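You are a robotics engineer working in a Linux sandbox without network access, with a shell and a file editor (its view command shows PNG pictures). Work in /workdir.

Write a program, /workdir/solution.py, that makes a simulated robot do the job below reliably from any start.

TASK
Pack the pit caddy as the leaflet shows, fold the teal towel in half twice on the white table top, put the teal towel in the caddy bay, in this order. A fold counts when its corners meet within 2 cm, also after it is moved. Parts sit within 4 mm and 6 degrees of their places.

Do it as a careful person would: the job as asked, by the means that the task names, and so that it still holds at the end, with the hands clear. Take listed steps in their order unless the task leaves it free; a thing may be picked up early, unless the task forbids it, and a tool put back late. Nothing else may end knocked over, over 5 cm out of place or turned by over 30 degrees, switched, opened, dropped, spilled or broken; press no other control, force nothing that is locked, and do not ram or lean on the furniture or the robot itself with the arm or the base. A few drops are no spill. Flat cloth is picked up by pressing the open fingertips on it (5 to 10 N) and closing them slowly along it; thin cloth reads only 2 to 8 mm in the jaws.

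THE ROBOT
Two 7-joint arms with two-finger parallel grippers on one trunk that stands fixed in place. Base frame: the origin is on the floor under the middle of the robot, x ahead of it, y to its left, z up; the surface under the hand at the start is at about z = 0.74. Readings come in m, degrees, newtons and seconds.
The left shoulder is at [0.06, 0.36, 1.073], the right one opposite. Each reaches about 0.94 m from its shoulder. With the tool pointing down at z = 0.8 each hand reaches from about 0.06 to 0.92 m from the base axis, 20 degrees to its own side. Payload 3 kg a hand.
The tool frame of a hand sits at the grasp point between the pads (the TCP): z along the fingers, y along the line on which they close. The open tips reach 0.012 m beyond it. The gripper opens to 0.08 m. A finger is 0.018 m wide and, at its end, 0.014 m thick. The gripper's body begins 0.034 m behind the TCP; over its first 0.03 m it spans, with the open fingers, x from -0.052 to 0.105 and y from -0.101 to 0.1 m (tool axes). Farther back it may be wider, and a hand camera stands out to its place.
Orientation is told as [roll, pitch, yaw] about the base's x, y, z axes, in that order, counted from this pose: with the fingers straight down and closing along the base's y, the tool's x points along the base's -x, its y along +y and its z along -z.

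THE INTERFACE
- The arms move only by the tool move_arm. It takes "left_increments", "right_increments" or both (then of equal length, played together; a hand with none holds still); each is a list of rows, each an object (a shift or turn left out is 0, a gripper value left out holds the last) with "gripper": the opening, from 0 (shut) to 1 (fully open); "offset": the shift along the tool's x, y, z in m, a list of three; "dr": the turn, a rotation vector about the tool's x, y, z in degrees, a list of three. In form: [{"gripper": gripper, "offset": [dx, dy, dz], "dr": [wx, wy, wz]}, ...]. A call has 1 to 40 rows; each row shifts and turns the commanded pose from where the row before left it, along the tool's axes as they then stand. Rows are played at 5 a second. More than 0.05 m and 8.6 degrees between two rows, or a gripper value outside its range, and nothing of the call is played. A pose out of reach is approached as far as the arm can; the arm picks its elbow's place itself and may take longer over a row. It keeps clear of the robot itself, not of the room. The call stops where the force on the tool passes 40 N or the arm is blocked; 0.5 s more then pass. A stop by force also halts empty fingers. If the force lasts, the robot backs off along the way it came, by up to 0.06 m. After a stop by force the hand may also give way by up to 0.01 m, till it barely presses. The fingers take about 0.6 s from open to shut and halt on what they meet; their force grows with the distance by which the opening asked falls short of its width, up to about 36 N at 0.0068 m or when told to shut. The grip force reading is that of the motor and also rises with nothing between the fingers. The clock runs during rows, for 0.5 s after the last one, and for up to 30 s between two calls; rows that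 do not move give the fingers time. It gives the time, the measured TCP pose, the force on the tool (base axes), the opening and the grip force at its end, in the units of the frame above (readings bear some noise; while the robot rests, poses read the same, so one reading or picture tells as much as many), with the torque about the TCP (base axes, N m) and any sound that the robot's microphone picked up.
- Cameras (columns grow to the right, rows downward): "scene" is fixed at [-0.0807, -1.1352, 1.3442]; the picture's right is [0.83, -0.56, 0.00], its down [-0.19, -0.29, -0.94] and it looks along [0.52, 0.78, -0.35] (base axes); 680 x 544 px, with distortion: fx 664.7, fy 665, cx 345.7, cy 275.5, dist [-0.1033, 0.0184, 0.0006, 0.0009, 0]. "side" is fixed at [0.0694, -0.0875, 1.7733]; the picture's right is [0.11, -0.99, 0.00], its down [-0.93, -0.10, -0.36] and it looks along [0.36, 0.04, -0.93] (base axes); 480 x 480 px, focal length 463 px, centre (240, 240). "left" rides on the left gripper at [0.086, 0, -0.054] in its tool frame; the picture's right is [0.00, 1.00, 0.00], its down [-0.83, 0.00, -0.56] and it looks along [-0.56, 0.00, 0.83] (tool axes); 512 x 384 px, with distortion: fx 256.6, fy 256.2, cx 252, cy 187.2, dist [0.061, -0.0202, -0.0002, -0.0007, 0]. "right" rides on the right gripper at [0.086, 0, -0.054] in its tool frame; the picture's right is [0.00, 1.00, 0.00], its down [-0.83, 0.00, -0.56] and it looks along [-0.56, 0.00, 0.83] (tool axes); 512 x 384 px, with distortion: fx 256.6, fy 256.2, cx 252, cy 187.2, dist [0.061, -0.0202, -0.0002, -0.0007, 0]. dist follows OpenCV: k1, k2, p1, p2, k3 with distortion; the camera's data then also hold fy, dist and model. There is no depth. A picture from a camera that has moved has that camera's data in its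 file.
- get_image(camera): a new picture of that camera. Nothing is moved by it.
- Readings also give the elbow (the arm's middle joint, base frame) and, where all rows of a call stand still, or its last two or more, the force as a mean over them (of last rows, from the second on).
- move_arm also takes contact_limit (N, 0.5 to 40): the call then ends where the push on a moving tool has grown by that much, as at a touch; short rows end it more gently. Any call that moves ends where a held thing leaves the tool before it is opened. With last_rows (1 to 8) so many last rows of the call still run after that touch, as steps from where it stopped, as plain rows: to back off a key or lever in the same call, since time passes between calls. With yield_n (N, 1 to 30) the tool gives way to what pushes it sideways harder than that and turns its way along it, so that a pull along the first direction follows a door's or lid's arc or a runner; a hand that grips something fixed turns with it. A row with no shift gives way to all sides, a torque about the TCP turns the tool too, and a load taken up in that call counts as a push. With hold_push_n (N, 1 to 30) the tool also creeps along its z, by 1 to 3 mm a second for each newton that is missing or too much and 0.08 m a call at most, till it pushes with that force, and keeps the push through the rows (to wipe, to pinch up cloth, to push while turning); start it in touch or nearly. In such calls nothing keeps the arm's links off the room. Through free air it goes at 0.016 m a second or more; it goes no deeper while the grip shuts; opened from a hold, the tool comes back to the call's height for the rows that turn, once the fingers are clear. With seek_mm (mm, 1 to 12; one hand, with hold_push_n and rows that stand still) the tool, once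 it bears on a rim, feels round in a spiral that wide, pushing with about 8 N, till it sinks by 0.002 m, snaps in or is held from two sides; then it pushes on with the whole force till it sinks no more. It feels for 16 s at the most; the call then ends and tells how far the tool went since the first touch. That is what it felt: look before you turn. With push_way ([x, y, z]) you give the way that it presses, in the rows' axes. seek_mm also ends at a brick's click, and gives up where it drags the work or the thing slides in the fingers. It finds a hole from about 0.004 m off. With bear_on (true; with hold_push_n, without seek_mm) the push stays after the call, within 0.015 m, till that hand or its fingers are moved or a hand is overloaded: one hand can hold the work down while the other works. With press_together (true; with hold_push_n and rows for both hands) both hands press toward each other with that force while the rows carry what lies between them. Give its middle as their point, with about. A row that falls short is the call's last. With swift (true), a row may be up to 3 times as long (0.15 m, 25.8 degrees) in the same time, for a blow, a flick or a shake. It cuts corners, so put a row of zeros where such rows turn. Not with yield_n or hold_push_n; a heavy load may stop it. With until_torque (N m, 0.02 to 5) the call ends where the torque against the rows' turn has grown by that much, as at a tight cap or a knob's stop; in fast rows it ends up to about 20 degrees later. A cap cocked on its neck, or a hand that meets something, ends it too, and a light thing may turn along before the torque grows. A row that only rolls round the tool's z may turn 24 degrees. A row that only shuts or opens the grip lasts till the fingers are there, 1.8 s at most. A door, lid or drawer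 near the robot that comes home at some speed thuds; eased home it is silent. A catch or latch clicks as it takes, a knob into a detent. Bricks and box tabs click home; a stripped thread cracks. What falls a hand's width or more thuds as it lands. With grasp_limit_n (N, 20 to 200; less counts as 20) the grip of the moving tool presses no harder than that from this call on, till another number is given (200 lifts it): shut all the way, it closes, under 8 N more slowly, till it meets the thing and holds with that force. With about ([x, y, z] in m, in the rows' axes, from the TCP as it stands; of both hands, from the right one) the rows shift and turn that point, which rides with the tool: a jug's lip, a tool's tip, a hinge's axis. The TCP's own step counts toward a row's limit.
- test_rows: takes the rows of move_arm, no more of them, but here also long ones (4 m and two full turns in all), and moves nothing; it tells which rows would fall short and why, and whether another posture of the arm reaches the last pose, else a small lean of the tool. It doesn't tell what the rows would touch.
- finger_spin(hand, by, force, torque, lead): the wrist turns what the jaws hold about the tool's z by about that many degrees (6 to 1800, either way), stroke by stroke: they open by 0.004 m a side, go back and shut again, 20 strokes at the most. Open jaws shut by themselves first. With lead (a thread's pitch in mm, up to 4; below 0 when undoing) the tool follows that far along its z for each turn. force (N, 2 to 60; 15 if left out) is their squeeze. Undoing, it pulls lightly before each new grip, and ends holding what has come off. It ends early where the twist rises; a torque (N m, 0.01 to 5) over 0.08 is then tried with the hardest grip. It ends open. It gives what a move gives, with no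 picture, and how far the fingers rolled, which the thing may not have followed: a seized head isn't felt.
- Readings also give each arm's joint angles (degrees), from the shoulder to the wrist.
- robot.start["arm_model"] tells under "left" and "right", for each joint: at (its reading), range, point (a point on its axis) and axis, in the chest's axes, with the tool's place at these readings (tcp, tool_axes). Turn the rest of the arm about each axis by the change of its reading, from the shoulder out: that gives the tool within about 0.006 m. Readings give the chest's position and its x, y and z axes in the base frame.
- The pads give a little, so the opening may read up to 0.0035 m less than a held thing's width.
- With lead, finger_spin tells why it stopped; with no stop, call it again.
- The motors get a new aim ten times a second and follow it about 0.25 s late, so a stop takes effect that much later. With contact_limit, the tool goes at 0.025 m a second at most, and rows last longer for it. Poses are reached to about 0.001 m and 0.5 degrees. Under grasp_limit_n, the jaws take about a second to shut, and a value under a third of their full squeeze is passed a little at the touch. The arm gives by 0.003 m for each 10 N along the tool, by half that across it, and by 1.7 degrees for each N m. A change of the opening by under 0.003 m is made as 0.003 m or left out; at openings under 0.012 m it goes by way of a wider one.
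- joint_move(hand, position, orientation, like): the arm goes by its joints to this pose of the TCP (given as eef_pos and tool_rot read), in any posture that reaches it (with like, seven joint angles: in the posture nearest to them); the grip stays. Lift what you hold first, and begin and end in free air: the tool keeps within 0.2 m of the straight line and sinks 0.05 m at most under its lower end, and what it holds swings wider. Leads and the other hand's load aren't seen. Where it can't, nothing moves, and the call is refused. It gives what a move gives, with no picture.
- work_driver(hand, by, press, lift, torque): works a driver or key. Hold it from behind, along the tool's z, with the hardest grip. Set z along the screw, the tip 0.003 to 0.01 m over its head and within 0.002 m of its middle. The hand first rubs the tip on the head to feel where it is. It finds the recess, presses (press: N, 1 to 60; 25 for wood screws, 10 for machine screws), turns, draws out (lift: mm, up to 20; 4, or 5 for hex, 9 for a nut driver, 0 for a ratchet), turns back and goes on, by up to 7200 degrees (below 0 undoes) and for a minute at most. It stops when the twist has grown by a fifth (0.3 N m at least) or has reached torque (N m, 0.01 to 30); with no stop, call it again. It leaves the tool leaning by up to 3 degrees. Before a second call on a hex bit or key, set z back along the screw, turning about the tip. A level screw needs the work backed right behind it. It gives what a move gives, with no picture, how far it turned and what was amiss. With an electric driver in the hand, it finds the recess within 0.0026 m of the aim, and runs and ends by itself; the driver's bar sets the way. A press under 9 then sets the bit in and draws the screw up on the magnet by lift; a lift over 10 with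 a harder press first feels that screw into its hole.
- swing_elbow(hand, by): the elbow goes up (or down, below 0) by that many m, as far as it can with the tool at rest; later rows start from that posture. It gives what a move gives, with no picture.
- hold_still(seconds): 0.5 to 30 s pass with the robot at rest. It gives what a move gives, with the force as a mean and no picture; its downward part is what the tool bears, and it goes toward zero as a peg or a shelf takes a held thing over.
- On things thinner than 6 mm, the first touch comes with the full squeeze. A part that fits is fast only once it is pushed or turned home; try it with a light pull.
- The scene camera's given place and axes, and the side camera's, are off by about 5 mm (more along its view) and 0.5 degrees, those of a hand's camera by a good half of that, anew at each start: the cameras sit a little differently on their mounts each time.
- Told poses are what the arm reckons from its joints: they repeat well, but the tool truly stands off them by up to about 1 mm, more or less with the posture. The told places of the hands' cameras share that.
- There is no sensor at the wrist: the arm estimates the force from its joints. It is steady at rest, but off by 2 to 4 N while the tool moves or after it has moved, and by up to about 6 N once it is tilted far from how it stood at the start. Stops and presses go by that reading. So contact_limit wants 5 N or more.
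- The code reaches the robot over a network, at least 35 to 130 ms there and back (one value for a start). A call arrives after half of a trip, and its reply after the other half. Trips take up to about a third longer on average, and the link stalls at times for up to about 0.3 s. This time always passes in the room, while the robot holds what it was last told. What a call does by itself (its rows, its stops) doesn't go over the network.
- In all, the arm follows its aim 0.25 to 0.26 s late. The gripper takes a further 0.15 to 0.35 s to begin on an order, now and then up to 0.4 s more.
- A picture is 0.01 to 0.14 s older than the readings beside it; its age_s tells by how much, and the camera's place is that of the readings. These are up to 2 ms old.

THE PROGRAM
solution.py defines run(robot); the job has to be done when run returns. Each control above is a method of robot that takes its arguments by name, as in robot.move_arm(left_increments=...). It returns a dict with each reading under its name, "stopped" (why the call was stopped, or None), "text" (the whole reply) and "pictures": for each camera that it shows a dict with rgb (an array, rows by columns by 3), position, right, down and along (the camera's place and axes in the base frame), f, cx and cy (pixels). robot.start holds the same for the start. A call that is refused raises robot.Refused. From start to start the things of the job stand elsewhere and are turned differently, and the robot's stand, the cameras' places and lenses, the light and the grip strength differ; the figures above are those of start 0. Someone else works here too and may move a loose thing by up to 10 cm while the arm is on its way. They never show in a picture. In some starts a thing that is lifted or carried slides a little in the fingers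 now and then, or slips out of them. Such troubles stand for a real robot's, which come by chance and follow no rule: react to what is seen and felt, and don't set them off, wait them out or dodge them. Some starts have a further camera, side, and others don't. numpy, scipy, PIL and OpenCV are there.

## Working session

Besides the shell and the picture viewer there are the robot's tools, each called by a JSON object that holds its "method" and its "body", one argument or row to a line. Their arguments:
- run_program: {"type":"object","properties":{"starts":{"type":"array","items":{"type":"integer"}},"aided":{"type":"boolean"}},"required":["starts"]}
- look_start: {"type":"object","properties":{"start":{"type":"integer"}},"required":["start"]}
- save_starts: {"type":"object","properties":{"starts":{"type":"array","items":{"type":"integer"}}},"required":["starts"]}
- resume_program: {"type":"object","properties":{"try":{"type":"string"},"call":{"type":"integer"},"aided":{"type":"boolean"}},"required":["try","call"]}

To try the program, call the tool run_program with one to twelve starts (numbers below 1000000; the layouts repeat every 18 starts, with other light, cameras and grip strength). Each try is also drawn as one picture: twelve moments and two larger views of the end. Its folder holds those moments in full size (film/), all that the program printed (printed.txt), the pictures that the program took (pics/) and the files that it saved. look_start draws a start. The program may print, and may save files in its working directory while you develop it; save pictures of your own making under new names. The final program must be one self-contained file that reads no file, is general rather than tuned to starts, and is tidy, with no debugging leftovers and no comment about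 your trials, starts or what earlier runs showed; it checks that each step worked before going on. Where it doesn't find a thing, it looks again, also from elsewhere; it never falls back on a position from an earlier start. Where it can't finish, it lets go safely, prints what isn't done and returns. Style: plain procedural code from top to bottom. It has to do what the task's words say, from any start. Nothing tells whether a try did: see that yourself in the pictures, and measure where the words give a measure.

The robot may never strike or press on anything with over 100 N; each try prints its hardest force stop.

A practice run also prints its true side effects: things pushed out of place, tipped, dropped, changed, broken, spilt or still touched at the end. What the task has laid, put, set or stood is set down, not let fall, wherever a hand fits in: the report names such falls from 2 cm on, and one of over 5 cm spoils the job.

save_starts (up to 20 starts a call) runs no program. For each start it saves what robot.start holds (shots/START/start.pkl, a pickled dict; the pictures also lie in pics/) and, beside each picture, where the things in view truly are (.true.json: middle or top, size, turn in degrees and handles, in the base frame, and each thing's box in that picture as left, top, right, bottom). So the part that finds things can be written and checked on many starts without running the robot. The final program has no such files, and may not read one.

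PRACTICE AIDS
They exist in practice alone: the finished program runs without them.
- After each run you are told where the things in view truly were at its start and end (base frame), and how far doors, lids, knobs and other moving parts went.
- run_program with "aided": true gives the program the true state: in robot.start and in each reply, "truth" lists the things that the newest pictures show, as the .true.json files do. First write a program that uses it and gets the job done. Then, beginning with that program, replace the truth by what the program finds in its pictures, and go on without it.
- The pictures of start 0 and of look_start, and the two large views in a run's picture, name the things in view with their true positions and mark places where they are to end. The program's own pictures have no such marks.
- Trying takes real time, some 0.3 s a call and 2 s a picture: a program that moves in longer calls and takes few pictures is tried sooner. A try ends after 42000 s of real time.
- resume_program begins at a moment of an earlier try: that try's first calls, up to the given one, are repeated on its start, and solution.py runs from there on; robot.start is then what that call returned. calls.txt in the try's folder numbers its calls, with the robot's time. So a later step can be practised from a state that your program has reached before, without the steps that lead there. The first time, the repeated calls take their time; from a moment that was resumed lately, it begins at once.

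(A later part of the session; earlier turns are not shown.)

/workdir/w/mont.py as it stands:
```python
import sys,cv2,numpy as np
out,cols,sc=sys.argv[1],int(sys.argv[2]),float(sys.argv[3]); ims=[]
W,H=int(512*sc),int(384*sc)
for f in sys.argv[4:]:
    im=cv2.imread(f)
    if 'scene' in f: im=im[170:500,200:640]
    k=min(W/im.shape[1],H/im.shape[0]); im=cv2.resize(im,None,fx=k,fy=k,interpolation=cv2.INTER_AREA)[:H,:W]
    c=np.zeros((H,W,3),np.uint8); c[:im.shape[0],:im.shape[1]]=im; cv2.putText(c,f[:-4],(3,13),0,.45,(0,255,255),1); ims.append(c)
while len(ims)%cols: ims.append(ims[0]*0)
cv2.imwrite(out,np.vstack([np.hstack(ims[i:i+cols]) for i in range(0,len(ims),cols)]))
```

```bash
cd /workdir; cat src/h_towel_see.py; cat w/e4.py | head -60; cat runs/099_start52/log.txt | cut -c1-200 | head -120
```

```text
# ---------------------------------------------------------------- seeing the towel

TOWEL_LONG, TOWEL_SHORT = 0.389, 0.275
OUTLINE_GAP = 0.002


def plan_view(views, name, low, high, gap, height=0.002):
    """A layer as seen from above on a level: one map for each view, NaN where it doesn't show."""
    xs, ys = np.arange(low[0], high[0], gap), np.arange(low[1], high[1], gap)
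    cells = lattice(xs, ys, [state["table"] + height])
    return np.array([sample(layer(view, name), project(view, cells)).reshape(len(xs), len(ys)) for view in views])


def towel_outline(views, low, high, gap=0.001, height=0.002):
    """The outline of the teal patch that the views agree on, counterclockwise; or None."""
    teal = np.nan_to_num(np.fmin.reduce(plan_view(views, "teal", low, high, gap, height)))
    teal = cv2.morphologyEx(cv2.GaussianBlur(teal, (0, 0), 0.8), cv2.MORPH_CLOSE, np.ones((5, 5), np.uint8))
    patches, _ = cv2.findContours(np.uint8(teal > 0.45), cv2.RETR_EXTERNAL, cv2.CHAIN_APPROX_NONE)
    patch = max(patches, key=cv2.contourArea, default=None)
    if patch is None or cv2.contourArea(patch) * gap ** 2 < 0.001:
        return None
    line = ndimage.gaussian_filter1d(patch[:, 0, ::-1] * gap + np.asarray(low)[:2], 1.5, axis=0, mode="wrap")
    line = line[::int(np.sign(area_of(line)))]
    along = np.r_[0, np.cumsum(length(np.diff(line, axis=0)))]
    return np.c_[tuple(np.interp(np.arange(0, along[-1], OUTLINE_GAP), along, line[:, k]) for k in (0, 1))]


def area_of(outline):
    return np.sum(outline[:, 0] * np.roll(outline[:, 1], -1) - outline[:, 1] * np.roll(outline[:, 0], -1)) / 2


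def left_of(way):
    return np.asarray(way)[..., ::-1] * [-1, 1]


def straight_run(points):
    """The line along which these points set out: a point on it, its way, and how far they keep to it."""
    for count in range(8, min(len(points), 30), 2):
        middle = points[2:count].mean(axis=0)
        way = unit((points[2:count] - middle).T @ np.arange(count - 2))
        if count > 8 and np.abs((points[2:count] - middle) @ left_of(way)).max() > 0.0015:
            break
        run = middle, way, count * OUTLINE_GAP
    return run


def flatness(views, tip, inward):
    """How evenly the cloth is shaded behind a corner, from 0 (in folds) to 1 (flat)."""
    reach, aside = lattice(span(0.012, 0.065, 0.003), span(-25, 25, 5)).T
    points = np.c_[tip + reach[:, None] * direction(heading(inward) + aside), 0 * reach + state["table"] + 0.002]
    shades = [np.log(sample(cv2.GaussianBlur(layer(view, "bright"), (0, 0), 1), project(view, points)) + 0.001)
              for view in views]
    return ramp(np.mean([shade.std() for shade in shades if np.isfinite(shade).all()] or 1), 0.12, 0.06)


def corners_of(outline, views):
    """The outline's pointed places, each with the odds of its being a corner of the towel, the likeliest first."""
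    tiny, sharp, pointed, wide = (wrap(heading(np.roll(outline, -reach, axis=0) - outline)
                                       - heading(outline - np.roll(outline, reach, axis=0))) for reach in (4, 8, 20, 40))
    ahead = (outline - outline.mean(axis=0)) @ state["way"]
    odds = np.exp(1.3 * ramp(tiny, 20, 70) + 1.4 * ramp(pointed, 30, 120) + 0.011 * wide
                  + 28 * area_of(outline) - 6 * ahead - 3.6) * np.where(ahead > 0.02, 0.05 ** bool(state["folds"]), 1)
    corners = []
    for index in np.flatnonzero((sharp > 25) & (sharp == ndimage.maximum_filter1d(sharp, 21, mode="wrap"))):
        onward = np.roll(outline, -index, axis=0)
        (a, way_a, run_a), (b, way_b, run_b) = straight_run(onward), straight_run(np.roll(onward[::-1], 1, axis=0))
        angle = (heading(way_b) - heading(way_a)) % 360
        tip = a + way_a * np.linalg.lstsq(np.c_[way_a, -way_b], b - a, rcond=None)[0][0]
        inward = direction(heading(way_a) + angle / 2)
        square = (np.exp(-((angle - 92) / 18) ** 2) * ramp(length(outline - tip).min(), 0.008, 0.004)
                  * (0.4 + 0.3 * ramp(run_a, 0.016, 0.05) + 0.3 * ramp(run_b, 0.016, 0.05))) > 0.25
        if not square:
            tip, inward = onward[0], left_of(unit(onward[12] - onward[-12]))
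        corners.append({"tip": tip, "inward": inward, "square": square, "score": odds[index] / (1 + odds[index]),
                        "flat": flatness(views, tip, inward) > 0.4 and state["folds"] < 2})
    return sorted(corners, key=lambda corner: -corner["score"])


def rectangle_of(outline):
    """The four corners of the outline's straight sides, counterclockwise from a long side; and its worst stray."""
    corners = cv2.boxPoints(cv2.minAreaRect(np.float32(outline))).astype(float)
    corners = corners[::int(np.sign(area_of(corners)))]
    if length(corners[1] - corners[0]) < length(corners[2] - corners[1]):
        corners = np.roll(corners, 1, axis=0)
    for _ in range(3):
        normals = left_of(unit(np.roll(corners, -1, axis=0) - corners))
        off = dot(outline[:, None] - corners, normals)
        side = off.argmin(axis=1)
        lines = [cv2.fitLine(np.float32(outline[side == k] * 1000), cv2.DIST_HUBER, 0, 0.01, 0.01).ravel()
                 for k in range(4) if np.sum(side == k) > 5]
        if len(lines) < 4:
            break
        corners = np.array([a[2:] + a[:2] * np.linalg.lstsq(np.c_[a[:2], -b[:2]], b[2:] - a[2:], rcond=None)[0][0]
                            for a, b in zip(np.roll(lines, 1, axis=0), lines)], float) / 1000
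    missing = length(outline[:, None] - corners).min(axis=0).max()
    return corners, max(np.abs(off.min(axis=1)).max(), missing * 0.7)


def free_hems(outline, way):
    """The long hems that lie straight at their full length, each as its two ends, counterclockwise.

    A side that was held may be folded in, so only the one that trailed along this way counts,
    unless the towel shows its full width. The corners themselves may be curled.
    """
    corners, hems = rectangle_of(outline)[0], []
    for first, second in (corners[:2], corners[2:]):
        ahead = unit(second - first)
        along, depth = (outline - first) @ ahead, (outline - first) @ left_of(ahead)
        flanks = [along[(depth > 0.03) & (depth < 0.09) & (side * (along - TOWEL_LONG / 2) > 0)] for side in (-1, 1)]
        if min(map(len, flanks)) < 20 or max(map(np.ptp, flanks)) > 0.02:
            continue
        start, end = map(np.median, flanks)
        base = depth[(depth < 0.1) & (along > start + 0.045) & (along < end - 0.045)]
        tucked = TOWEL_SHORT - np.median(depth[depth > 0.16].tolist() or 0)
        if (abs(end - start - TOWEL_LONG) < 0.018 and len(base) and np.abs(base).max() < 0.013
                and -0.02 < tucked < (0.1 if left_of(ahead) @ way > 0.7 else 0.022)):
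            hems.append(first + np.outer([start, end], ahead))
    return hems


def hem_corners(outline, hem):
    """The hem's ends as corners to scoop it up by, moved along it to where it isn't curled."""
    ahead = unit(hem[1] - hem[0])
    along = (outline[np.abs((outline - hem[0]) @ left_of(ahead)) < 0.005] - hem[0]) @ ahead
    tips = hem[0] + np.outer(np.clip([along.min(), along.max()], 0, length(hem[1] - hem[0])), ahead)
    return [{"tip": tip, "inward": unit(left_of(ahead) + side * ahead), "square": True, "flat": True, "score": 3.0}
            for tip, side in zip(tips, (1, -1))]


def tip_near(view, tip, outward):
    """Where the hems meet at this corner, as seen from near, and how far the cloth falls short of that."""
    sides = direction(heading(outward) + np.array([-45, 45]))
    edges = [edge_near(view, tip - 0.055 * other, side) for side, other in zip(sides, sides[::-1])]
    tip = tip + sum(side * ((edge - tip) @ side) for side, edge in zip(sides, edges) if edge is not None)
    short, aside = lattice(span(-0.005, 0.04, 0.0005), span(-0.02, 0.02, 0.001)).T
    points = np.c_[tip - np.outer(short, outward) + np.outer(aside, left_of(outward)), 0 * short + state["table"] + 0.003]
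    teal = np.nan_to_num(sample(layer(view, "teal"), project(view, points))) > 0.45
    return tip, short[teal].min(initial=0.04)


def loop_of(outline, way, along, across, ragged):
    """The middle and the outward way of the folded side that led along this way; None unless the fold is neat.

    Neat is a rectangle of about this size along that side and across it. If the corners of the
    layers don't meet, one layer stands out and the rectangle is too large or too ragged.
    """
    corners, stray = rectangle_of(outline)
    sides = np.roll(corners, -1, axis=0) - corners
    lead = (-left_of(unit(sides)) @ way).argmax()
    excess = length(np.roll(sides, -lead, axis=0)) - [along, across] * 2
    if stray > ragged or excess.max() > 0.010 or excess.min() < -0.021:
        return None
    outward = unit(-left_of(sides[lead] - sides[lead - 2]))
    return corners.mean(axis=0) + outward * ((corners[lead] + sides[lead] / 2 - corners.mean(axis=0)) @ outward), outward


def edge_near(view, spot, outward):
    """The towel's edge where it is expected at this spot, as seen from near; None if it isn't there."""
    steps = np.arange(-0.025, 0.0251, 0.0005)
    spots = spot + steps[:, None, None] * outward + span(-0.015, 0.015, 0.003)[:, None] * left_of(outward)
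    points = np.dstack([spots, np.full(spots.shape[:2], state["table"] + 0.003)])
    teal = np.nan_to_num(sample(layer(view, "teal"), project(view, points))) > 0.45
    if teal[:20].mean() < 0.7 or teal[-20:].mean() > 0.3:
        return None
    return spot + outward * np.median(steps[-1 - teal[::-1].argmax(axis=0)])


def work_area():
    """The low and high corner of the part of the table where the towel is looked for."""
    x, y = state["walls"] - ROOM
    return np.array([state.get("front", x - 0.30), y - 0.95]), np.array([x + 0.48, y + 0.2])


def centre_of(outline):
    return (outline.min(axis=0) + outline.max(axis=0)) / 2


def front_edge(views):
    """Where the white table top begins."""
    x, y = state["walls"] - ROOM
    white = np.nan_to_num(plan_view(views, "white", [x - 0.3, y - 0.65], [x, y - 0.2], 0.002)).max(axis=0)
    return x - 0.294 + 0.002 * np.flatnonzero(white.mean(axis=1) < 0.3).max(initial=0)


def chart_table(robot):
    """Notes where the towel and the other heap of cloth lie, and how much room each spot of the table has."""
    x, y = state["walls"] - ROOM
    spots = (("right", 0.0, -0.88, 20), ("right", 0.1, -0.5, 5), ("left", 0.0, -0.3, 20))
    views = [look_from(robot, hand, np.array([x + ahead, y + aside, state["table"] + 0.36, 0, pitch, 0]))
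             for hand, ahead, aside, pitch in spots]
    state.setdefault("front", front_edge(views))
    low, high = work_area()
    outline = towel_outline(views, low, high)
    if outline is None:
        raise Unfinished("the towel was not found")
    state["towel"] = centre_of(outline)
    cells = lattice(np.arange(low[0], high[0], 0.01), np.arange(low[1], high[1], 0.01), [state["table"]])
    state["heaps"] = {"shirt": heap_cloud(views, "yellow", cells[cells[:, 1] < y - 0.25], 0.10)}
    bare = np.nan_to_num([plan_view(views, name, low, high, 0.01) for name in ("white", "teal")]).max(axis=(0, 1))
    bare = ndimage.binary_closing(np.pad(bare > 0.4, 2), iterations=2)
    to_rim = ndimage.distance_transform_edt(bare)[2:-2, 2:-2] * 0.01 - 0.02
    to_things = cKDTree(obstacles()[:, :2]).query(cells[:, :2])[0].reshape(to_rim.shape)
    state["room"] = np.minimum(2 * to_rim, to_things)


def room_at(spots):
    return np.nan_to_num(sample(state["room"].T, (spots[..., :2] - work_area()[0]) / 0.01))


def stand_back(robot):
    """Takes the hands up and away from each other, and raises the elbows."""
    aims = state["aim"]
    apart = min(aims["left"][1] - aims["right"][1] - 0.34, 0)
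    ways = {hand: [roomy(hand, np.r_[aims[hand][0], aims[hand][1] + share * apart * (hand == "right"),
                                     max(aims[hand][2], state["table"] + height), aims[hand][3:]])
                   for share, height in ((0.3, 0.16), (1, SAFE_HEIGHT))] for hand in HANDS}
    if move(robot, ways):
        for hand in HANDS[::-1] * 2:
            go(robot, hand, ways[hand][1], step=0.02)
    for hand in HANDS:
        note(robot.swing_elbow(hand=hand, by=0.2))
    unwind(robot)


def see_towel(robot):
    """Looks at the towel from two sides; returns its outline and its likely corners."""
    def vantage():
        return np.clip(state["towel"], [0.45, -0.4], [0.6, 0.15])

    for _ in range(3):
        stand_back(robot)
        x, y = vantage()
        poses = {hand: roomy(hand, [x - 0.09 * side, y + 0.145 * side, state["table"] + 0.36, 0, -3, -90 * side])
                 for hand, side in SIDE.items()}
        if move(robot, abreast(poses), opening=0.08):
            park(robot)
        views = [look(robot, hand) for hand in HANDS]
        outline = towel_outline(views, *work_area())
        if outline is None:
            chart_table(robot)
            continue
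        state["towel"] = centre_of(outline)
        if abs(vantage()[1] - y) < max(0.26 - np.ptp(outline[:, 1]) / 2, 0.035):
            break
    if outline is None:
        raise Unfinished("the towel was not found")
    return outline, corners_of(outline, views)

def tc(robot):
    robot.get_image(camera="scene"); return truth_corners()
def stroke_pose(hand, anchor, outward, yaw, pitch, roll):
    side = np.sign(direction(yaw + 90) @ outward)
    return fingertips_down(anchor, yaw, pitch) + [0, 0, 0, roll * side, 0, 0]
def stroke(robot, hand, pose, outward, push=5, width=.08, n=9):
    move(robot, {hand: [raised(pose, .03)]}, opening=0); trust_readings(hand); move(robot, {hand: [raised(pose, .005)]}, contact_limit=8)
    s = np.sign(tool_axes(pose)[:2, 1] @ outward) * width / n / 2
    rows = [{}] * 5 + [{"gripper": float(w / .08), "offset": [0, float(s), 0]} for w in np.linspace(0, width, n + 1)[1:]] + [{"offset": [0, float(s), 0]}]
    note(robot.move_arm(**{hand + "_increments": rows}, hold_push_n=push, push_way=(-UP @ tool_axes(pose)).tolist()), exact=[hand])
    move(robot, {hand: [raised(state["aim"][hand], .04)]}, step=.02)
def best_hand(spot, outward):
    opts = [(effort({h: p[None]}) + .5 * cramped(h, spot) + .02 * abs(pitch) + .002 * abs(p[5]), h, p) for h in HANDS for s in (-90, 90) for pitch in (0, -8, 8) for p in [fingertips_down(spot, wrist_yaw(h, spot, heading(outward) + s)[0], pitch)]]
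    return min(opts, key=lambda o: o[0])[1:]
def corner_pic(robot, hand, at, yaw, tag):
    pose = np.r_[at, state["table"] + .075, 0, 0, yaw]; go(robot, hand, pose, opening=.08); v = look(robot, hand); u = project(v, np.array([[*at, .745]]))[0]
    im = cv2.resize(cv2.getRectSubPix(np.ascontiguousarray(v["raw"][:, :, ::-1]), (200, 200), (float(u[0]), float(u[1]))), None, fx=1.5, fy=1.5, interpolation=cv2.INTER_CUBIC)
    for p in project(v, truth_corners()):
        if np.isfinite(p).all() and abs(p).max() < 1000: cv2.circle(im, tuple(np.int32((p - u + 100) * 1.5).tolist()), 2, (255, 0, 255), -1)
    save_img(tag, im)
def report(tag):
    c = truth_corners(); print(tag, _D["n"], "sides", np.round(1000 * np.array([length(c[i] - c[j]) for i, j in ((0, 1), (1, 2), (2, 3), (3, 0), (0, 2), (1, 3))])), "z", np.round(1000 * (c[:, 2] - .74)), np.round(c[:, :2].mean(0) * 1000))
   2  817.1 SWING stand_back left [0.08, 0.327, 1.397] [0.08, 0.327, 1.397] [  7.  -9.  22. 124.   7.  63. -65.] [  7.  -9.  22. 124.   7.  63. -65.]
   3  818.0 SWING stand_back right [0.2151, -0.3519, 1.36] [0.2151, -0.3519, 1.36] [ -8.  14.  20.  97.  -2.  70. -77.] [ -8.  14.  20.  97.  -2.  70. -77.]
   6  820.1 TRUE [ 0.422  0.03   0.741  0.637  0.179  0.749  0.797 -0.152  0.743  0.674 -0.236  0.759] [0.262 0.368 0.15  0.367 0.417 0.417]
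   6  820.1 free_hems -> [] 
   6  820.1 > lift_towel
   7  820.1   in_reach -> True 
   7  820.1  plan_lift -> [{left:{tip:[0.6432 0.1803],inward:[-0.2393 -0.971 ],square:True,score:0.6962,flat:True},right:{tip:[0.4259 0.025 ],inward:[ 0.9961 -0.0887],square:True,score:0.9113,flat:Tru
  11  826.4   move None [] [l, [0.6468 0.1641 0.7583], [-0.2 -1.1  1. ], 0.045]
  12  828.0   move None [] [l, [0.6472 0.1646 0.7552], [-2.5 -0.2  5.2], 0.0033, [-0.03 -0.2  -0.24], [  -0.2   11.7 -149.8]]
  13  838.5  nip  {left:[   0.6463    0.164     0.7536    0.       12.     -149.8441]} -> True {left:0.0027,right:0.045} 
  15  839.6   move None [] [r, [0.4493 0.0241 0.7591], [ 0.9 -0.7  1.9], 0.045]
  16  841.1   move None [] [r, [0.4489 0.0249 0.7557], [ 0.2 -0.6  3.9], 0.0024, [0.12 0.09 0.02], [ -0.2 -15.1  40.5]]
  17  849.0  nip  {right:[  0.4493   0.0245   0.7539   0.     -15.      40.9121]} -> True {left:0.0027,right:0.0024} 
  21  856.0   STOP stopped in row 6 (left hand): touch; the commanded pose now lies on the row's line, as far along as the tool got [] [l, [0.4783 0.0891 1.1387], [ 0.6 -2.4  1.2], 0.0027] [r, [ 0.481
  22  859.2  pull_taut  0.46 -> 0.2534 
  22  859.2  HANG [[left, right], 0.2534] {left:0.0027,right:0.0024}
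  22  859.2 lift_towel -> [[left, right], 0.2534, -2] 
  22  859.2 > lay_flat  [left, right] 0.2534 -2
  23  859.2   in_reach -> True 
  25  863.2  reach_lay -> {left:[[  0.4109  -0.0113   1.0793   0.     -15.     -80.    ]
 [  0.7215   0.0435   0.7659   0.     -15.     -80.    ]],right:[[  0.4549  -0.2608   1.079    0.      12.     100.    ]
 [  0.7655  -0.2061   0.7656   0.      12.     100.    ]]} [0.9848 0.1736] [  0.33  -0.03   1.13   0.05 -15.02 -80.  ] [ 0.38 -0.27  1.13  0.05 11.98 99.95] 
  28  874.0 lay_flat -> None 
  30  875.8 SWING stand_back left [0.2931, 0.3101, 1.297] [0.2931, 0.3101, 1.297] [  3.  33.  26.  82.  -2.  59. -55.] [  3.  33.  26.  82.  -2.  59. -55.]
  31  876.6 SWING stand_back right [0.295, -0.362, 1.3] [0.295, -0.362, 1.3] [ -8.  32.  21.  80. -24.  72. -82.] [ -8.  32.  21.  80. -24.  72. -82.]
  34  879.8 TRUE [ 0.797 -0.226  0.758  0.753  0.032  0.75   0.371 -0.032  0.753  0.422 -0.276  0.741] [0.262 0.387 0.25  0.379 0.468 0.452]
  34  879.8 free_hems -> [[[ 0.7549  0.0369]
 [ 0.3706 -0.0335]], [[ 0.4191 -0.2977]
 [ 0.8038 -0.2261]]] 
  34  879.8 > smooth_towel
  34  879.8  > smooth_corner  [ 0.4191 -0.2977] [-0.5656 -0.8247]
  34  879.8  smooth_corner -> None 
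  34  879.8  > smooth_corner  [ 0.8038 -0.2261] [ 0.8247 -0.5656]
  37  884.2   in_reach -> True 
  40  888.0   move None [] [r, [ 0.75   -0.1895  0.7567], [-1.7 -2.   1.2], 0]
  41  889.6   move None [] [r, [ 0.7872 -0.2127  0.7539], [-5.7  1.1  7.6], 0.0795, [ 0.05 -0.31 -0.18], [ 0.  -0.1 55.6]]
  44  895.4    edge_near view44r [ 0.7497 -0.2361] [ 0.1832 -0.9831] -> None 
  44  895.4    edge_near view44r [ 0.7937 -0.172 ] [0.9831 0.1832] -> None 
  44  895.4   tip_near -> [[ 0.8038 -0.2261], -0.005] 
  44  895.4   TIP -5 59 17
  44  895.4  smooth_corner -> True 
  44  895.4  > smooth_corner  [ 0.3706 -0.0335] [-0.823  0.568]
  47  900.7   in_reach -> True 
  51  907.5   move None [] [l, [ 0.4241 -0.0705  0.7563], [-0.1 -1.1  1.4], 0]
  52  909.0   move None [] [l, [ 0.3888 -0.0456  0.7531], [ 3.4 -2.9  5.4], 0.0801, [ 0.03  0.28 -0.08], [   0.5   -0.3 -124.6]]
  55  914.9    edge_near view55l [ 0.4247 -0.0236] [-0.1803  0.9836] -> None 
  55  914.9    edge_near view55l [ 0.3805 -0.0876] [-0.9836 -0.1803] -> None 
  55  914.9   tip_near -> [[ 0.3706 -0.0335], 0.04] 
  55  914.9   TIP 40 56 4
  57  916.6   move None [] [l, [ 0.4236 -0.0708  0.7574], [ 0.6 -0.1  2.2], 0]
  58  918.0   move None [] [l, [ 0.3885 -0.046   0.7532], [ 1.9 -2.4  4.2], 0.0801, [-0.05 -0.15 -0.11], [   0.5    0.2 -124.3]]
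  61  923.9    edge_near view61l [ 0.4247 -0.0236] [-0.1803  0.9836] -> None 
  61  923.9    edge_near view61l [ 0.3805 -0.0876] [-0.9836 -0.1803] -> None 
  61  923.9   tip_near -> [[ 0.3706 -0.0335], 0.04] 
  61  923.9   TIP 40 55 4
  63  925.6   move None [] [l, [ 0.4243 -0.0704  0.757 ], [ 1.2 -1.3  1.9], 0]
  64  927.1   move None [] [l, [ 0.3884 -0.0459  0.7533], [ 4.1 -3.6  3.9], 0.0798, [ 0.03  0.31 -0.09], [   0.4   -0.4 -124.8]]
  67  932.9    edge_near view67l [ 0.4247 -0.0236] [-0.1803  0.9836] -> None 
  67  932.9    edge_near view67l [ 0.3805 -0.0876] [-0.9836 -0.1803] -> None 
  67  932.9   tip_near -> [[ 0.3706 -0.0335], 0.04] 
  67  932.9   TIP 40 54 5
  67  932.9  smooth_corner -> False 
  67  932.9  > smooth_corner  [0.7549 0.0369] [0.568 0.823]
  69  934.7   in_reach -> True 
  73  940.9   move None [] [l, [ 0.7178 -0.0167  0.7569], [ 1.  -1.   2.4], 0]
  74  942.4   move None [] [l, [0.7426 0.0183 0.7533], [-1.  -4.   5.6], 0.0801, [ 0.08  0.37 -0.11], [ -0.2  -0.1 -34.5]]
  77  948.4    edge_near view77l [ 0.7648 -0.0172] [0.9836 0.1803] -> None 
  77  948.4    edge_near view77l [0.7008 0.027 ] [-0.1803  0.9836] -> None 
  77  948.4   tip_near -> [[0.7549 0.0369], 0.0225] 
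  77  948.4   TIP 22.5 71 9
  79  950.1   move None [] [l, [ 0.7181 -0.0175  0.7572], [ 1.3 -1.7  2.4], 0]
  80  951.7   move None [] [l, [0.7425 0.018  0.7528], [-0.2 -3.3  5.3], 0.0798, [-0.25  0.21 -0.13], [ -0.4  -0.4 -34.8]]
  83  957.6    edge_near view83l [ 0.7648 -0.0172] [0.9836 0.1803] -> None 
  83  957.6    edge_near view83l [0.7008 0.027 ] [-0.1803  0.9836] -> [0.7018 0.0216] 
  83  957.6   tip_near -> [[0.7559 0.0315], -0.005] 
  83  957.6   TIP -5 80 8
  83  957.6  smooth_corner -> True 
  83  957.6 smooth_towel -> [1, 1] 
  85  959.4 SWING stand_back left [0.325, 0.2501, 1.229] [0.3249, 0.2499, 1.228] [19. 47. 11. 53. -8. 81. -6.] [20. 47. 11. 53. -8. 81. -6.]
  86  960.3 SWING stand_back right [0.09, -0.37, 1.398] [0.09, -0.37, 1.398] [-20.  -9.   1. 125.  -6.  83. -17.] [-20.  -9.   1. 125.  -6.  83. -17.]
  90  965.4 TRUE [ 0.87  -0.231  0.753  0.835  0.021  0.748  0.448 -0.015  0.745  0.486 -0.286  0.741] [0.254 0.389 0.274 0.388 0.474 0.465]
  90  965.4 free_hems -> [[[ 0.8328  0.0291]
 [ 0.4499 -0.0203]], [[ 0.4869 -0.2875]
 [ 0.8625 -0.2326]]] 
  90  965.4 > lift_towel
  91  965.4   in_reach -> True 
  91  965.4  plan_lift -> [{left:{tip:[ 0.451  -0.0201],inward:[ 0.7918 -0.6108],square:True,flat:True,score:3},right:{tip:[ 0.8625 -0.2326],inward:[-0.8018  0.5976],square:True,flat:True,score:3}}, {
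  95  972.4   move None [] [l, [ 0.471  -0.0329  0.7586], [ 0.8 -1.9  2.4], 0.0447]
  96  974.0   move None [] [l, [ 0.4703 -0.0334  0.7554], [ 1.  -1.2  5.3], 0.0024, [-0.13  0.16 -0.27], [ -0.1 -15.    8.5]]
  97  980.3  nip  {left:[  0.4705  -0.0332   0.7539   0.     -15.       8.3499]} -> True {left:0.0024,right:0.045} 
  99  981.6   move None [] [r, [ 0.8539 -0.218   0.7584], [-0.2 -0.5 -1.5], 0.045]
 100  983.2   STOP stopped in row 7 (right hand): the held thing left the tool; the commanded pose is now the measured one [] [r, [ 0.8551 -0.2166  0.7556], [-0.2 -1.9  1.6], 0.0228, [ 0.37  0.   -0.2
 103  989.0  nip  {right:[  0.8545  -0.218    0.7536   0.      12.     189.3041]} -> True {left:0.0024,right:0.0018} 
 107  995.9   move None [] [l, [0.4802 0.1879 1.1388], [ 1.5 -3.8  1.4], 0.0024] [r, [ 0.4793 -0.2714  1.1393], [ 0.5  3.4 -0.5], 0.0018]
 108  998.6  pull_taut  0.46 -> 0.4522 
 108  998.6  HANG [[left, right], 0.4522] {left:0.0024,right:0.0018}
 108  998.6 lift_towel -> [[left, right], 0.4522, -0] 
 108  998.6 > lay_flat  [left, right] 0.4522 -0
 109  998.6   in_reach -> True 
 111 1003.7  reach_lay -> {left:[[  0.4008  -0.0277   0.9886   0.      12.     -50.    ]
 [  0.5731   0.1169   0.7836   0.      12.     -50.    ]],right:[[  0.6914  -0.3741   0.9886   0.      12.     130.    ]
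 [  0.8638  -0.2295   0.7836   0.      12.     130.    ]]} [0.766  0.6428] [  0.34  -0.08   1.04  -0.02  12.02 -50.  ] [  0.63  -0.43   1.04  -0.08  12.05 129.95] 
 114 1012.7 lay_flat -> None 
 115 1012.7 TEXT right hand out of reach, approached as far as the arm can: row 6 (row 6: the arm is stretched; short by 0.012 m and 0.0 degrees)
 116 1014.5 TEXT right hand out of reach, approached as far as the arm can: row 1 (row 1: the arm is stretched; short by 0.008 m and 0.0 degrees)
 118 1016.1 TEXT right hand out of reach, approached as far as the arm can: row 1 (row 1: the arm is stretched; short by 0.006 m and 0.0 degrees)
 120 1017.5 SWING stand_back left [0.1918, 0.306, 1.367] [0.1918, 0.306, 1.367] [ 14.  11.  13. 107.  -7.  73. -20.] [ 14.  11.  13. 107.  -7.  73. -20.]
 121 1018.4 SWING stand_back right [0.3721, -0.296, 1.145] [0.3721, -0.2969, 1.147] [   9.   63.    9.   27.  -19.   85. -116.] [   9.   62.    9.   28.  -19.   85. -116.]
 124 1022.2 TRUE [ 0.89  -0.233  0.767  0.644 -0.211  0.741  0.628  0.145  0.747  0.539 -0.091  0.741] [0.248 0.356 0.252 0.38  0.46  0.159]
 126 1023.7 SWING stand_back left [0.1369, 0.3059, 1.386] [0.1369, 0.3059, 1.386] [ 18.   2.  20. 112.   2.  64. -53.] [ 18.   2.  20. 112.   2.  64. -53.]
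 127 1024.5 SWING stand_back right [0.2139, -0.3691, 1.361] [0.2139, -0.3691, 1.361] [-11.  14.  14.  96.  -0.  70. -87.] [-11.  14.  14.  96.  -0.  70. -87.]
 130 1027.5 TRUE [ 0.89  -0.233  0.767  0.644 -0.211  0.741  0.628  0.145  0.747  0.539 -0.091  0.741] [0.248 0.356 0.252 0.38  0.46  0.159]
 130 1027.5 free_hems -> [] 
 130 1027.5 > lift_towel
 131 1027.5   in_reach -> True 
 131 1027.5  plan_lift -> [{left:{tip:[0.6325 0.1401],inward:[-0.2145 -0.9767],square:False,score:0.8285,flat:False},right:{tip:[ 0.5437 -0.0904],inward:[0.9384 0.3456],square:True,score:0.7745,flat:T
 135 1033.5   move None [] [l, [0.6255 0.1092 0.7592], [ 1.  -0.4  1.2], 0.0447]
 136 1035.1   move None [] [l, [0.626  0.11   0.7597], [0.  0.1 7.6], 0.0033, [ 0.08  0.25 -0.12], [  -0.2  -14.7 -102.4]]
 137 1041.2  nip  {left:[   0.6258    0.1093    0.7539    0.      -15.     -102.3834]} -> True {left:0.0027,right:0.045} 
 139 1042.5   move None [] [r, [ 0.5656 -0.0808  0.7584], [ 0.5 -1.4  1.6], 0.045]
```

```bash
cd /workdir/w; python3 mont.py a.png 3 1.0 ../runs/099_start52/t00*.png; cat dev.py | head -150; cat exp.py | head -80; cat e1.py
```

```text
# ---------------- DEV instrumentation (not part of the final program)
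import pickle as _pk, time as _tm, traceback as _tb, sys as _sys
np.set_printoptions(suppress=True, precision=4, linewidth=250)
_D = {"n": 0, "depth": 0, "looks": 0}
def _fmt(x):
    if isinstance(x, dict):
        if "foot" in x: return "<%s %s %s z%s y%.0f%s>" % (x["colour"], x["kind"], (x["foot"]*1000).round(1), np.degrees(x["axes"][:2,2]).round(1), heading(x["axes"][:,0]), " s%.2f" % x["score"] if "score" in x else "")
        if "raw" in x: return "view%s" % x.get("id", "")
        if "spot" in x: return "seat(%s %s %.3f)" % (x["colour"], x["kind"], x["rest"])
        return "{" + ",".join("%s:%s" % (k, _fmt(v)) for k, v in x.items()) + "}"
    if isinstance(x, np.ndarray): return str(x.round(4)) if x.size < 13 else "arr%s" % (x.shape,)
    if isinstance(x, (list, tuple)): return "[" + ", ".join(map(_fmt, x[:12])) + "]"
    if isinstance(x, (float, np.floating)): return "%.4g" % x
    if hasattr(x, "move_arm"): return ""
    return str(x)
def log(*a):
    with open("log.txt", "a") as f: f.write("%4d %6.1f %s%s\n" % (_D["n"], state.get("reply", {}).get("t", 0), " " * _D["depth"], " ".join(map(_fmt, a))))
def _wrap(name, args=True, pre=False, extra=None):
    f = globals().get(name)
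    if f is None: return
    def g(*a, **k):
        if pre: log(">", name, *(a if args else ()))
        _D["depth"] += 1; t = _tm.process_time()
        try: r = f(*a, **k)
        finally: _D["depth"] -= 1
        log(name, *(a if args and not pre else ()), "->", r, *(extra() if extra else ()), "cpu%.1f" % (_tm.process_time() - t) if _tm.process_time() - t > 1 else "")
        return r
    globals()[name] = g
_look = look
def look(robot, hand):
    v = _look(robot, hand); _D["looks"] += 1; v["id"] = "%d%s" % (_D["n"], hand[0])
    p = _D["pic"]
    with open("looks%s.pkl" % (_D["looks"] // 100 or ""), "ab") as f:
        _pk.dump(dict(n=_D["n"], hand=hand, by=_sys._getframe(1).f_code.co_name, pic={k: x for k, x in p.items() if k != "rgb"}, png=cv2.imencode(".png", p["rgb"])[1], pose=v["pose"], width=state["width"][hand], mount=state["mount"].get(hand), truth=_D.get("truth"),
                      state={k: x for k, x in state.items() if k not in ("views", "reply", "heaps")}), f)
    return v
class _Robot:
    def __init__(s, r): s.r = r; s.start = r.start; s.Refused = r.Refused
    def __getattr__(s, name):
        f = getattr(s.r, name)
        def g(**k):
            _D["n"] += 1
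            try: r = f(**k)
            except s.Refused as e: log("REFUSED", name, str(e)[:200]); raise
            if "truth" in r: _D["truth"] = r["truth"]
            if name == "get_image": _D["pic"] = r["pictures"][k["camera"]]
            elif name in ("swing_elbow", "joint_move"): log("SWING" if name[0] == "s" else "UNWIND", _sys._getframe(1).f_code.co_name, k["hand"], state["reply"][k["hand"] + "_elbow"], r[k["hand"] + "_elbow"], np.round(state["reply"][k["hand"] + "_joint angles"]), np.round(r[k["hand"] + "_joint angles"]))
            elif name == "test_rows":
                if "fall short" in r["text"]: log("short:", r["text"][:130].replace("\n", " "))
            else:
                snd = [l for l in r["text"].splitlines() if "sound" in l.lower() or "heard" in l.lower()]
                extra = [l for l in r["text"].splitlines() if "out of reach" in l or (l.split(":")[0] not in r and not l.startswith(("chest", "left_", "right_", "t:")))]
                if "blocked" in str(r.get("stopped")): log("BLOCK", r["left_elbow"], r["right_elbow"], np.round(r["left_joint angles"]), np.round(r["right_joint angles"]))
                if extra and not r.get("stopped"): log("TEXT", " | ".join(extra)[:400])
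                if r.get("stopped") or snd or "contact_limit" in k or "hold_push_n" in k:
                    log("STOP" if r.get("stopped") else "move", str(r.get("stopped")).replace("the force on the tool changed by as much as was asked","touch")[:330], snd, *[(h[0], np.array(r[h + "_eef_pos"]), np.array(r[h + "_force"]), r[h + "_gripper_width"], *((np.array(r[h + "_torque"]), np.array(r[h + "_tool_rot"])) if "hold_push_n" in k else ())) for h in HANDS if h + "_increments" in k])
            return r
        return g
for _n in ("find_caddy", "find_leaflet", "find_mount", "nothing_moved", "in_reach"): _wrap(_n, args=False)
for _n in ("refit_caddy",): _wrap(_n)
for _n in ("check_grip", "set_jaws"): _wrap(_n)
_wrap("plan_transfer", args=False)
for _n in ("fill_seat", "pick_up", "insert", "shift", "set_down"): _wrap(_n, pre=True)
_wrap("survey", extra=lambda: (len(state["views"]), state["parts"]))
_pl = part_likeness
def part_likeness(views, part, *a, **k):
    r = _pl(views, part, *a, **k)
    if _sys._getframe(1).f_code.co_name in ("pick_up", "fill_seat") or (_sys._getframe(1).f_code.co_name == "nothing_moved" and r < 0.5): log("likeness", views, part, r)
    return r
_run = run
def run(robot):
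    try: _run(_Robot(robot))
    except Exception: log(_tb.format_exc()); print(_tb.format_exc()[-600:])
    log("END", [s["filled"] for s in state["seats"]]); _pk.dump({k: x for k, x in state.items() if k not in ("views", "reply")}, open("state.pkl", "wb"))
    print("calls", _D["n"], "looks", _D["looks"], "filled", sum(s["filled"] for s in state["seats"]))
for _n in ("plan_lift", "free_hems", "tip_near"): _wrap(_n, args=False)
_wrap("reach_lay", args=False, extra=lambda: (state["way"], state["aim"]["left"].round(2), state["aim"]["right"].round(2)))
_wrap("nip", extra=lambda: (state["width"],))
for _n in ("pull_taut", "edge_near"): _wrap(_n)
for _n in ("fold_along", "fold_across", "take_ridge", "draw_packet", "give_up"): _wrap(_n, pre=True)
_wrap("lift_towel", args=False, pre=True); _wrap("lay_flat", pre=True)
_lo = loop_of
def loop_of(o, *a):
    r = _lo(o, *a); c, st = rectangle_of(o); log("RECT", (length(np.roll(c, -1, 0) - c) * 1000).round(), round(st * 1000, 1), "->", r); return r

_wrap("take_corner", args=False)
def plane_img(v, lo, hi, res=.001):
    P = np.stack(np.broadcast_arrays(np.arange(hi[0], lo[0], -res)[:, None], np.arange(hi[1], lo[1], -res)[None], .742), -1)
    uv = project(v, P).astype(np.float32)
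    return np.uint8(255 * np.clip(cv2.remap(v["rgb"], uv[..., 0], uv[..., 1], cv2.INTER_CUBIC)[:, :, ::-1] * .7, 0, 1) ** .7).copy()
def save_img(tag, im):
    _D["snaps"] = _D.get("snaps", 0) + 1; cv2.imwrite("s%02d_%s.png" % (_D["snaps"], tag), im)
def truth_corners():
    t = [t for t in (_D.get("truth") or []) if "towel" in t["name"]]
    return np.array(t[0]["own_corners"]) if t else None
def draw_outline(views, o, tag="see"):
    mid = (o.min(0) + o.max(0)) / 2; lo, hi, res = mid - .26, mid + .26, .0012
    im = plane_img(min(views, key=lambda v: length(v["at"][:2] - mid)), lo, hi, res)
    px = lambda p: (int((hi[1] - p[1]) / res), int((hi[0] - p[0]) / res))
    for p in o[::2]: cv2.circle(im, px(p), 0, (0, 255, 255), -1)
    for c in corners_of(o, views)[:7]:
        cv2.line(im, px(c["tip"]), px(c["tip"] + .03 * c["inward"]), (0, 0, 255), 1); cv2.putText(im, "%.2f%s" % (c["score"], "f" * int(c["flat"])), px(c["tip"] - .02 * c["inward"] + [0, .015]), 0, .45, (0, 0, 200), 1)
    tc = truth_corners()
    if tc is not None:
        for k, p in enumerate(tc): cv2.circle(im, px(p), 3, (255, 0, 255), 1); cv2.putText(im, str(k), px(p + [0, -.005, 0]), 0, .4, (255, 0, 255), 1)
        log("TRUE", tc.ravel(), np.array([length(tc[i] - tc[j]) for i, j in ((0, 1), (1, 2), (2, 3), (3, 0), (0, 2), (1, 3))]).round(3))
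    cv2.putText(im, "n%d mid %.2f %.2f area %.4f" % (_D["n"], *mid, area_of(o)), (4, im.shape[0] - 6), 0, .45, (255, 0, 0), 1)
    save_img(tag, im)
_to = towel_outline
def towel_outline(views, *a, **k):
    o = _to(views, *a, **k)
    if o is not None and _sys._getframe(1).f_code.co_name in ("see_towel", "see_packet"): draw_outline(views, o)
    return o

_pl2 = plan_lift
def plan_lift(robot, o, cs):
    picks, poses = _pl2(robot, o, cs)
    name = "s%02d_see.png" % _D["snaps"]; im = cv2.imread(name); hi = centre_of(o) + .26
    px = lambda p: (int((hi[1] - p[1]) / .0012), int((hi[0] - p[0]) / .0012))
    for p in poses.values():
        for s in (-1, 1): cv2.circle(im, px(p[:2] + s * .032 * direction(p[5] + 90)), 5, (255, 255, 255), 2)
    cv2.imwrite(name, im); return picks, poses

def scene_snap(robot, tag):
    im = robot.get_image(camera="scene")["pictures"]["scene"]["rgb"][:, :, ::-1]
    cv2.imwrite("h%02d_%s.jpg" % (_D.get("snaps", 0), tag), im)
_ho = hang_out
def hang_out(robot, hands):
    r = _ho(robot, hands); log("HANG", r, state["width"])
    if _D.get("shake_snaps"): scene_snap(robot, "b")
    return r
_wrap("fold_down", args=False, pre=True); _wrap("corner_near")

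_wrap("smooth_corner", pre=True); _wrap("smooth_towel", args=False, pre=True)
_tn = tip_near
def tip_near(v, tip, outward):
    r = _tn(v, tip, outward); c = truth_corners(); u = project(v, np.array([[*(r[0] - .025 * outward), .745]]))[0]
    im = cv2.resize(cv2.getRectSubPix(np.ascontiguousarray(v["raw"][:, :, ::-1]), (160, 160), (float(u[0]), float(u[1]))), None, fx=1.5, fy=1.5, interpolation=cv2.INTER_CUBIC); t = "%.1f" % (r[1] * 1000)
    if c is not None:
        p = c[length(c[:, :2] - r[0]).argmin()]; log("TIP", round(r[1] * 1000, 1), round(length(p[:2] - r[0]) * 1000), round((p[2] - .74) * 1000)); t += " d%.0f z%.0f" % (length(p[:2] - r[0]) * 1000, (p[2] - .74) * 1000)
        cv2.circle(im, tuple(np.int32(np.clip((project(v, p[None])[0] - u + 80) * 1.5, -9, 999)).tolist()), 2, (255, 0, 255), -1)
    cv2.putText(im, "%d %s" % (_D["n"], t), (4, 232), 0, .5, (0, 0, 255), 1); cv2.imwrite("t%04d.png" % _D["n"], im); return r


# ---------------- experiment harness: resume from a packed state
def _packed_state(robot):
    import glob as _g
    best = None
    for f in sorted(_g.glob("/workdir/ckpt/*.pkl")):
        s = _pk.load(open(f, "rb"))
        if s["_id"] == CKPT: best = s
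    state.update(best); state.update(aim={}, folds=0, way=np.zeros(2), rounds=0, parts=[])
    note(robot.start)
    _D["truth"] = robot.start.get("truth")
def towel_truth():
    return [t for t in (_D.get("truth") or []) if "towel" in t["name"]]
def snap(robot, tag="", cams=("scene", "side")):
    for c in cams:
        try: r = robot.get_image(camera=c)
        except Exception as e: continue
        _D["snaps"] = _D.get("snaps", 0) + 1
        cv2.imwrite("s%02d_%s_%s.png" % (_D["snaps"], tag, c), r["pictures"][c]["rgb"][:, :, ::-1])
    log("SNAP", tag)
def run(robot):
    r = _Robot(robot)
    try:
        _packed_state(r); experiment(r)
    except Exception: log(_tb.format_exc()); print(_tb.format_exc()[-600:])
    _pk.dump({k: x for k, x in state.items() if k not in ("views", "reply")}, open("state.pkl", "wb"))
def tpinch(robot, hand, xy, yaw, opening=0.04, pitch=0, push=7, n=8):
    pose = np.array([xy[0], xy[1], 0.74 + 0.012, 0, pitch, yaw], float)
    hop(robot, {hand: raised(pose, 0.12)}, opening=opening)
    go(robot, hand, raised(pose, 0.012), step=0.03)
    rows = [{}] * 3 + [{"gripper": opening / 0.08 * (1 - (k + 1) / n)} for k in range(n)] + [{}] * 2
    r = robot.move_arm(**{hand + "_increments": rows}, hold_push_n=push, push_way=(tool_axes(pose).T @ -UP).tolist(), grasp_limit_n=200)
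    note(r, exact=(hand,))
def hsnap(robot, hand, tag):
    v = look(robot, hand); _D["snaps"] = _D.get("snaps", 0) + 1
    cv2.imwrite("s%02d_%s_%s.png" % (_D["snaps"], tag, hand), v["raw"][:, :, ::-1]); return v
def own(robot, k=None):
    robot.get_image(camera="side")
    c = np.array(towel_truth()[0]["own_corners"]); return c if k is None else c[k]
def pair(x, z, y0, half, pitch=0):
    return {"left": np.r_[x, y0 + half, z, 0, pitch, -90], "right": np.r_[x, y0 - half, z, 0, pitch, 90]}
def both(robot, poses, **k):
    return move(robot, {h: [p[h] for p in poses] for h in HANDS}, **k)
def top(robot, tag="t", x=0.45, y=-0.24):
    hop(robot, {"left": np.r_[0.44, 0.3, 1.08, 0, 20, 0], "right": np.r_[x + .1, y, 1.12, 0, 34, 0]}, opening=0.08)
    hsnap(robot, "right", tag); snap(robot, tag, ("side",))
def stretch(robot, x, z, y0, h0, hmax=0.24):
    both(robot, [pair(x, z, y0, h0)], step=0.03)
    both(robot, [pair(x, z, y0, hmax)], step=0.005, contact_limit=5)
    return (state["pose"]["left"][1] - state["pose"]["right"][1]) / 2
def edge_pinch(robot, hand, c, other, inside, along=0.018, inward=0.02, w=0.05, **k):
    e = unit((other - c)[:2]); n = np.array([-e[1], e[0]]); n *= np.sign(n @ (inside - c)[:2])
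    xy = c[:2] + along * e + inward * n
    tpinch(robot, hand, xy, wrist_yaw(hand, xy, heading(e))[0], w, n=10, **k)
def home(robot):
    for h in HANDS:
        hop(robot, {h: np.r_[0.5, 0.1 if h == "left" else -0.4, 1.05, 0, 0, -30 * SIDE[h]]})
        note(robot.swing_elbow(hand=h, by=0.2))
def lean(p, deg):
    """fingers lean toward +x by deg"""
    return {h: pose_from(q[:3], turn(0, -deg) @ tool_axes(q)) for h, q in p.items()}
def pinch2(robot, hand, xy, inward, w, roll=0, push=7, n=10, pitch=0, flip=0):
    """inward: unit vector from the edge into the cloth; roll>0 lowers the outer finger"""
    yaw = wrist_yaw(hand, xy, heading(inward) - 90 + flip)[0]
    pose = np.array([xy[0], xy[1], 0.752, 0, pitch, yaw], float)
    ax = np.cross(np.r_[inward, 0], UP)
    pose = pose_from(pose[:3], Rotation.from_rotvec(ax * roll, degrees=True).as_matrix() @ tool_axes(pose)); pose[5] = yaw
    hop(robot, {hand: raised(pose, 0.05)}, opening=w)
    go(robot, hand, raised(pose, 0.008), step=0.02)
    rows = [{}] * 4 + [{"gripper": w / 0.08 * (1 - (k + 1) / n)} for k in range(n)] + [{}] * 2
    note(robot.move_arm(**{hand + "_increments": rows}, hold_push_n=push, push_way=(tool_axes(pose).T @ -UP).tolist(), grasp_limit_n=200), exact=(hand,))
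    return pose
def unjam(robot):
    go(robot, "right", state["aim"]["right"] + [0.12, -0.1, 0.1, 0, 0, 0])
    hop(robot, {"left": rest_pose("left")})
    hop(robot, {"right": np.r_[0.55, -0.35, 1.0, 0, 0, 0]}); note(robot.swing_elbow(hand="right", by=0.2))
def nip_rows(w, slide=0.0, n=10):
    return [{}] * 4 + [{"gripper": w / 0.08 * (1 - (k + 1) / n), "offset": [0, slide / n, 0]} for k in range(n)] + [{}] * 2
def nip_both(robot, poses, w=0.04, push=7):
CKPT = 197
def experiment(robot):
    state.update(way=state["_way"], turned=False, rounds=MOST_ROUNDS - 6)
    with suppress(Unfinished): fold_towel(robot)
    see_towel(robot)
```

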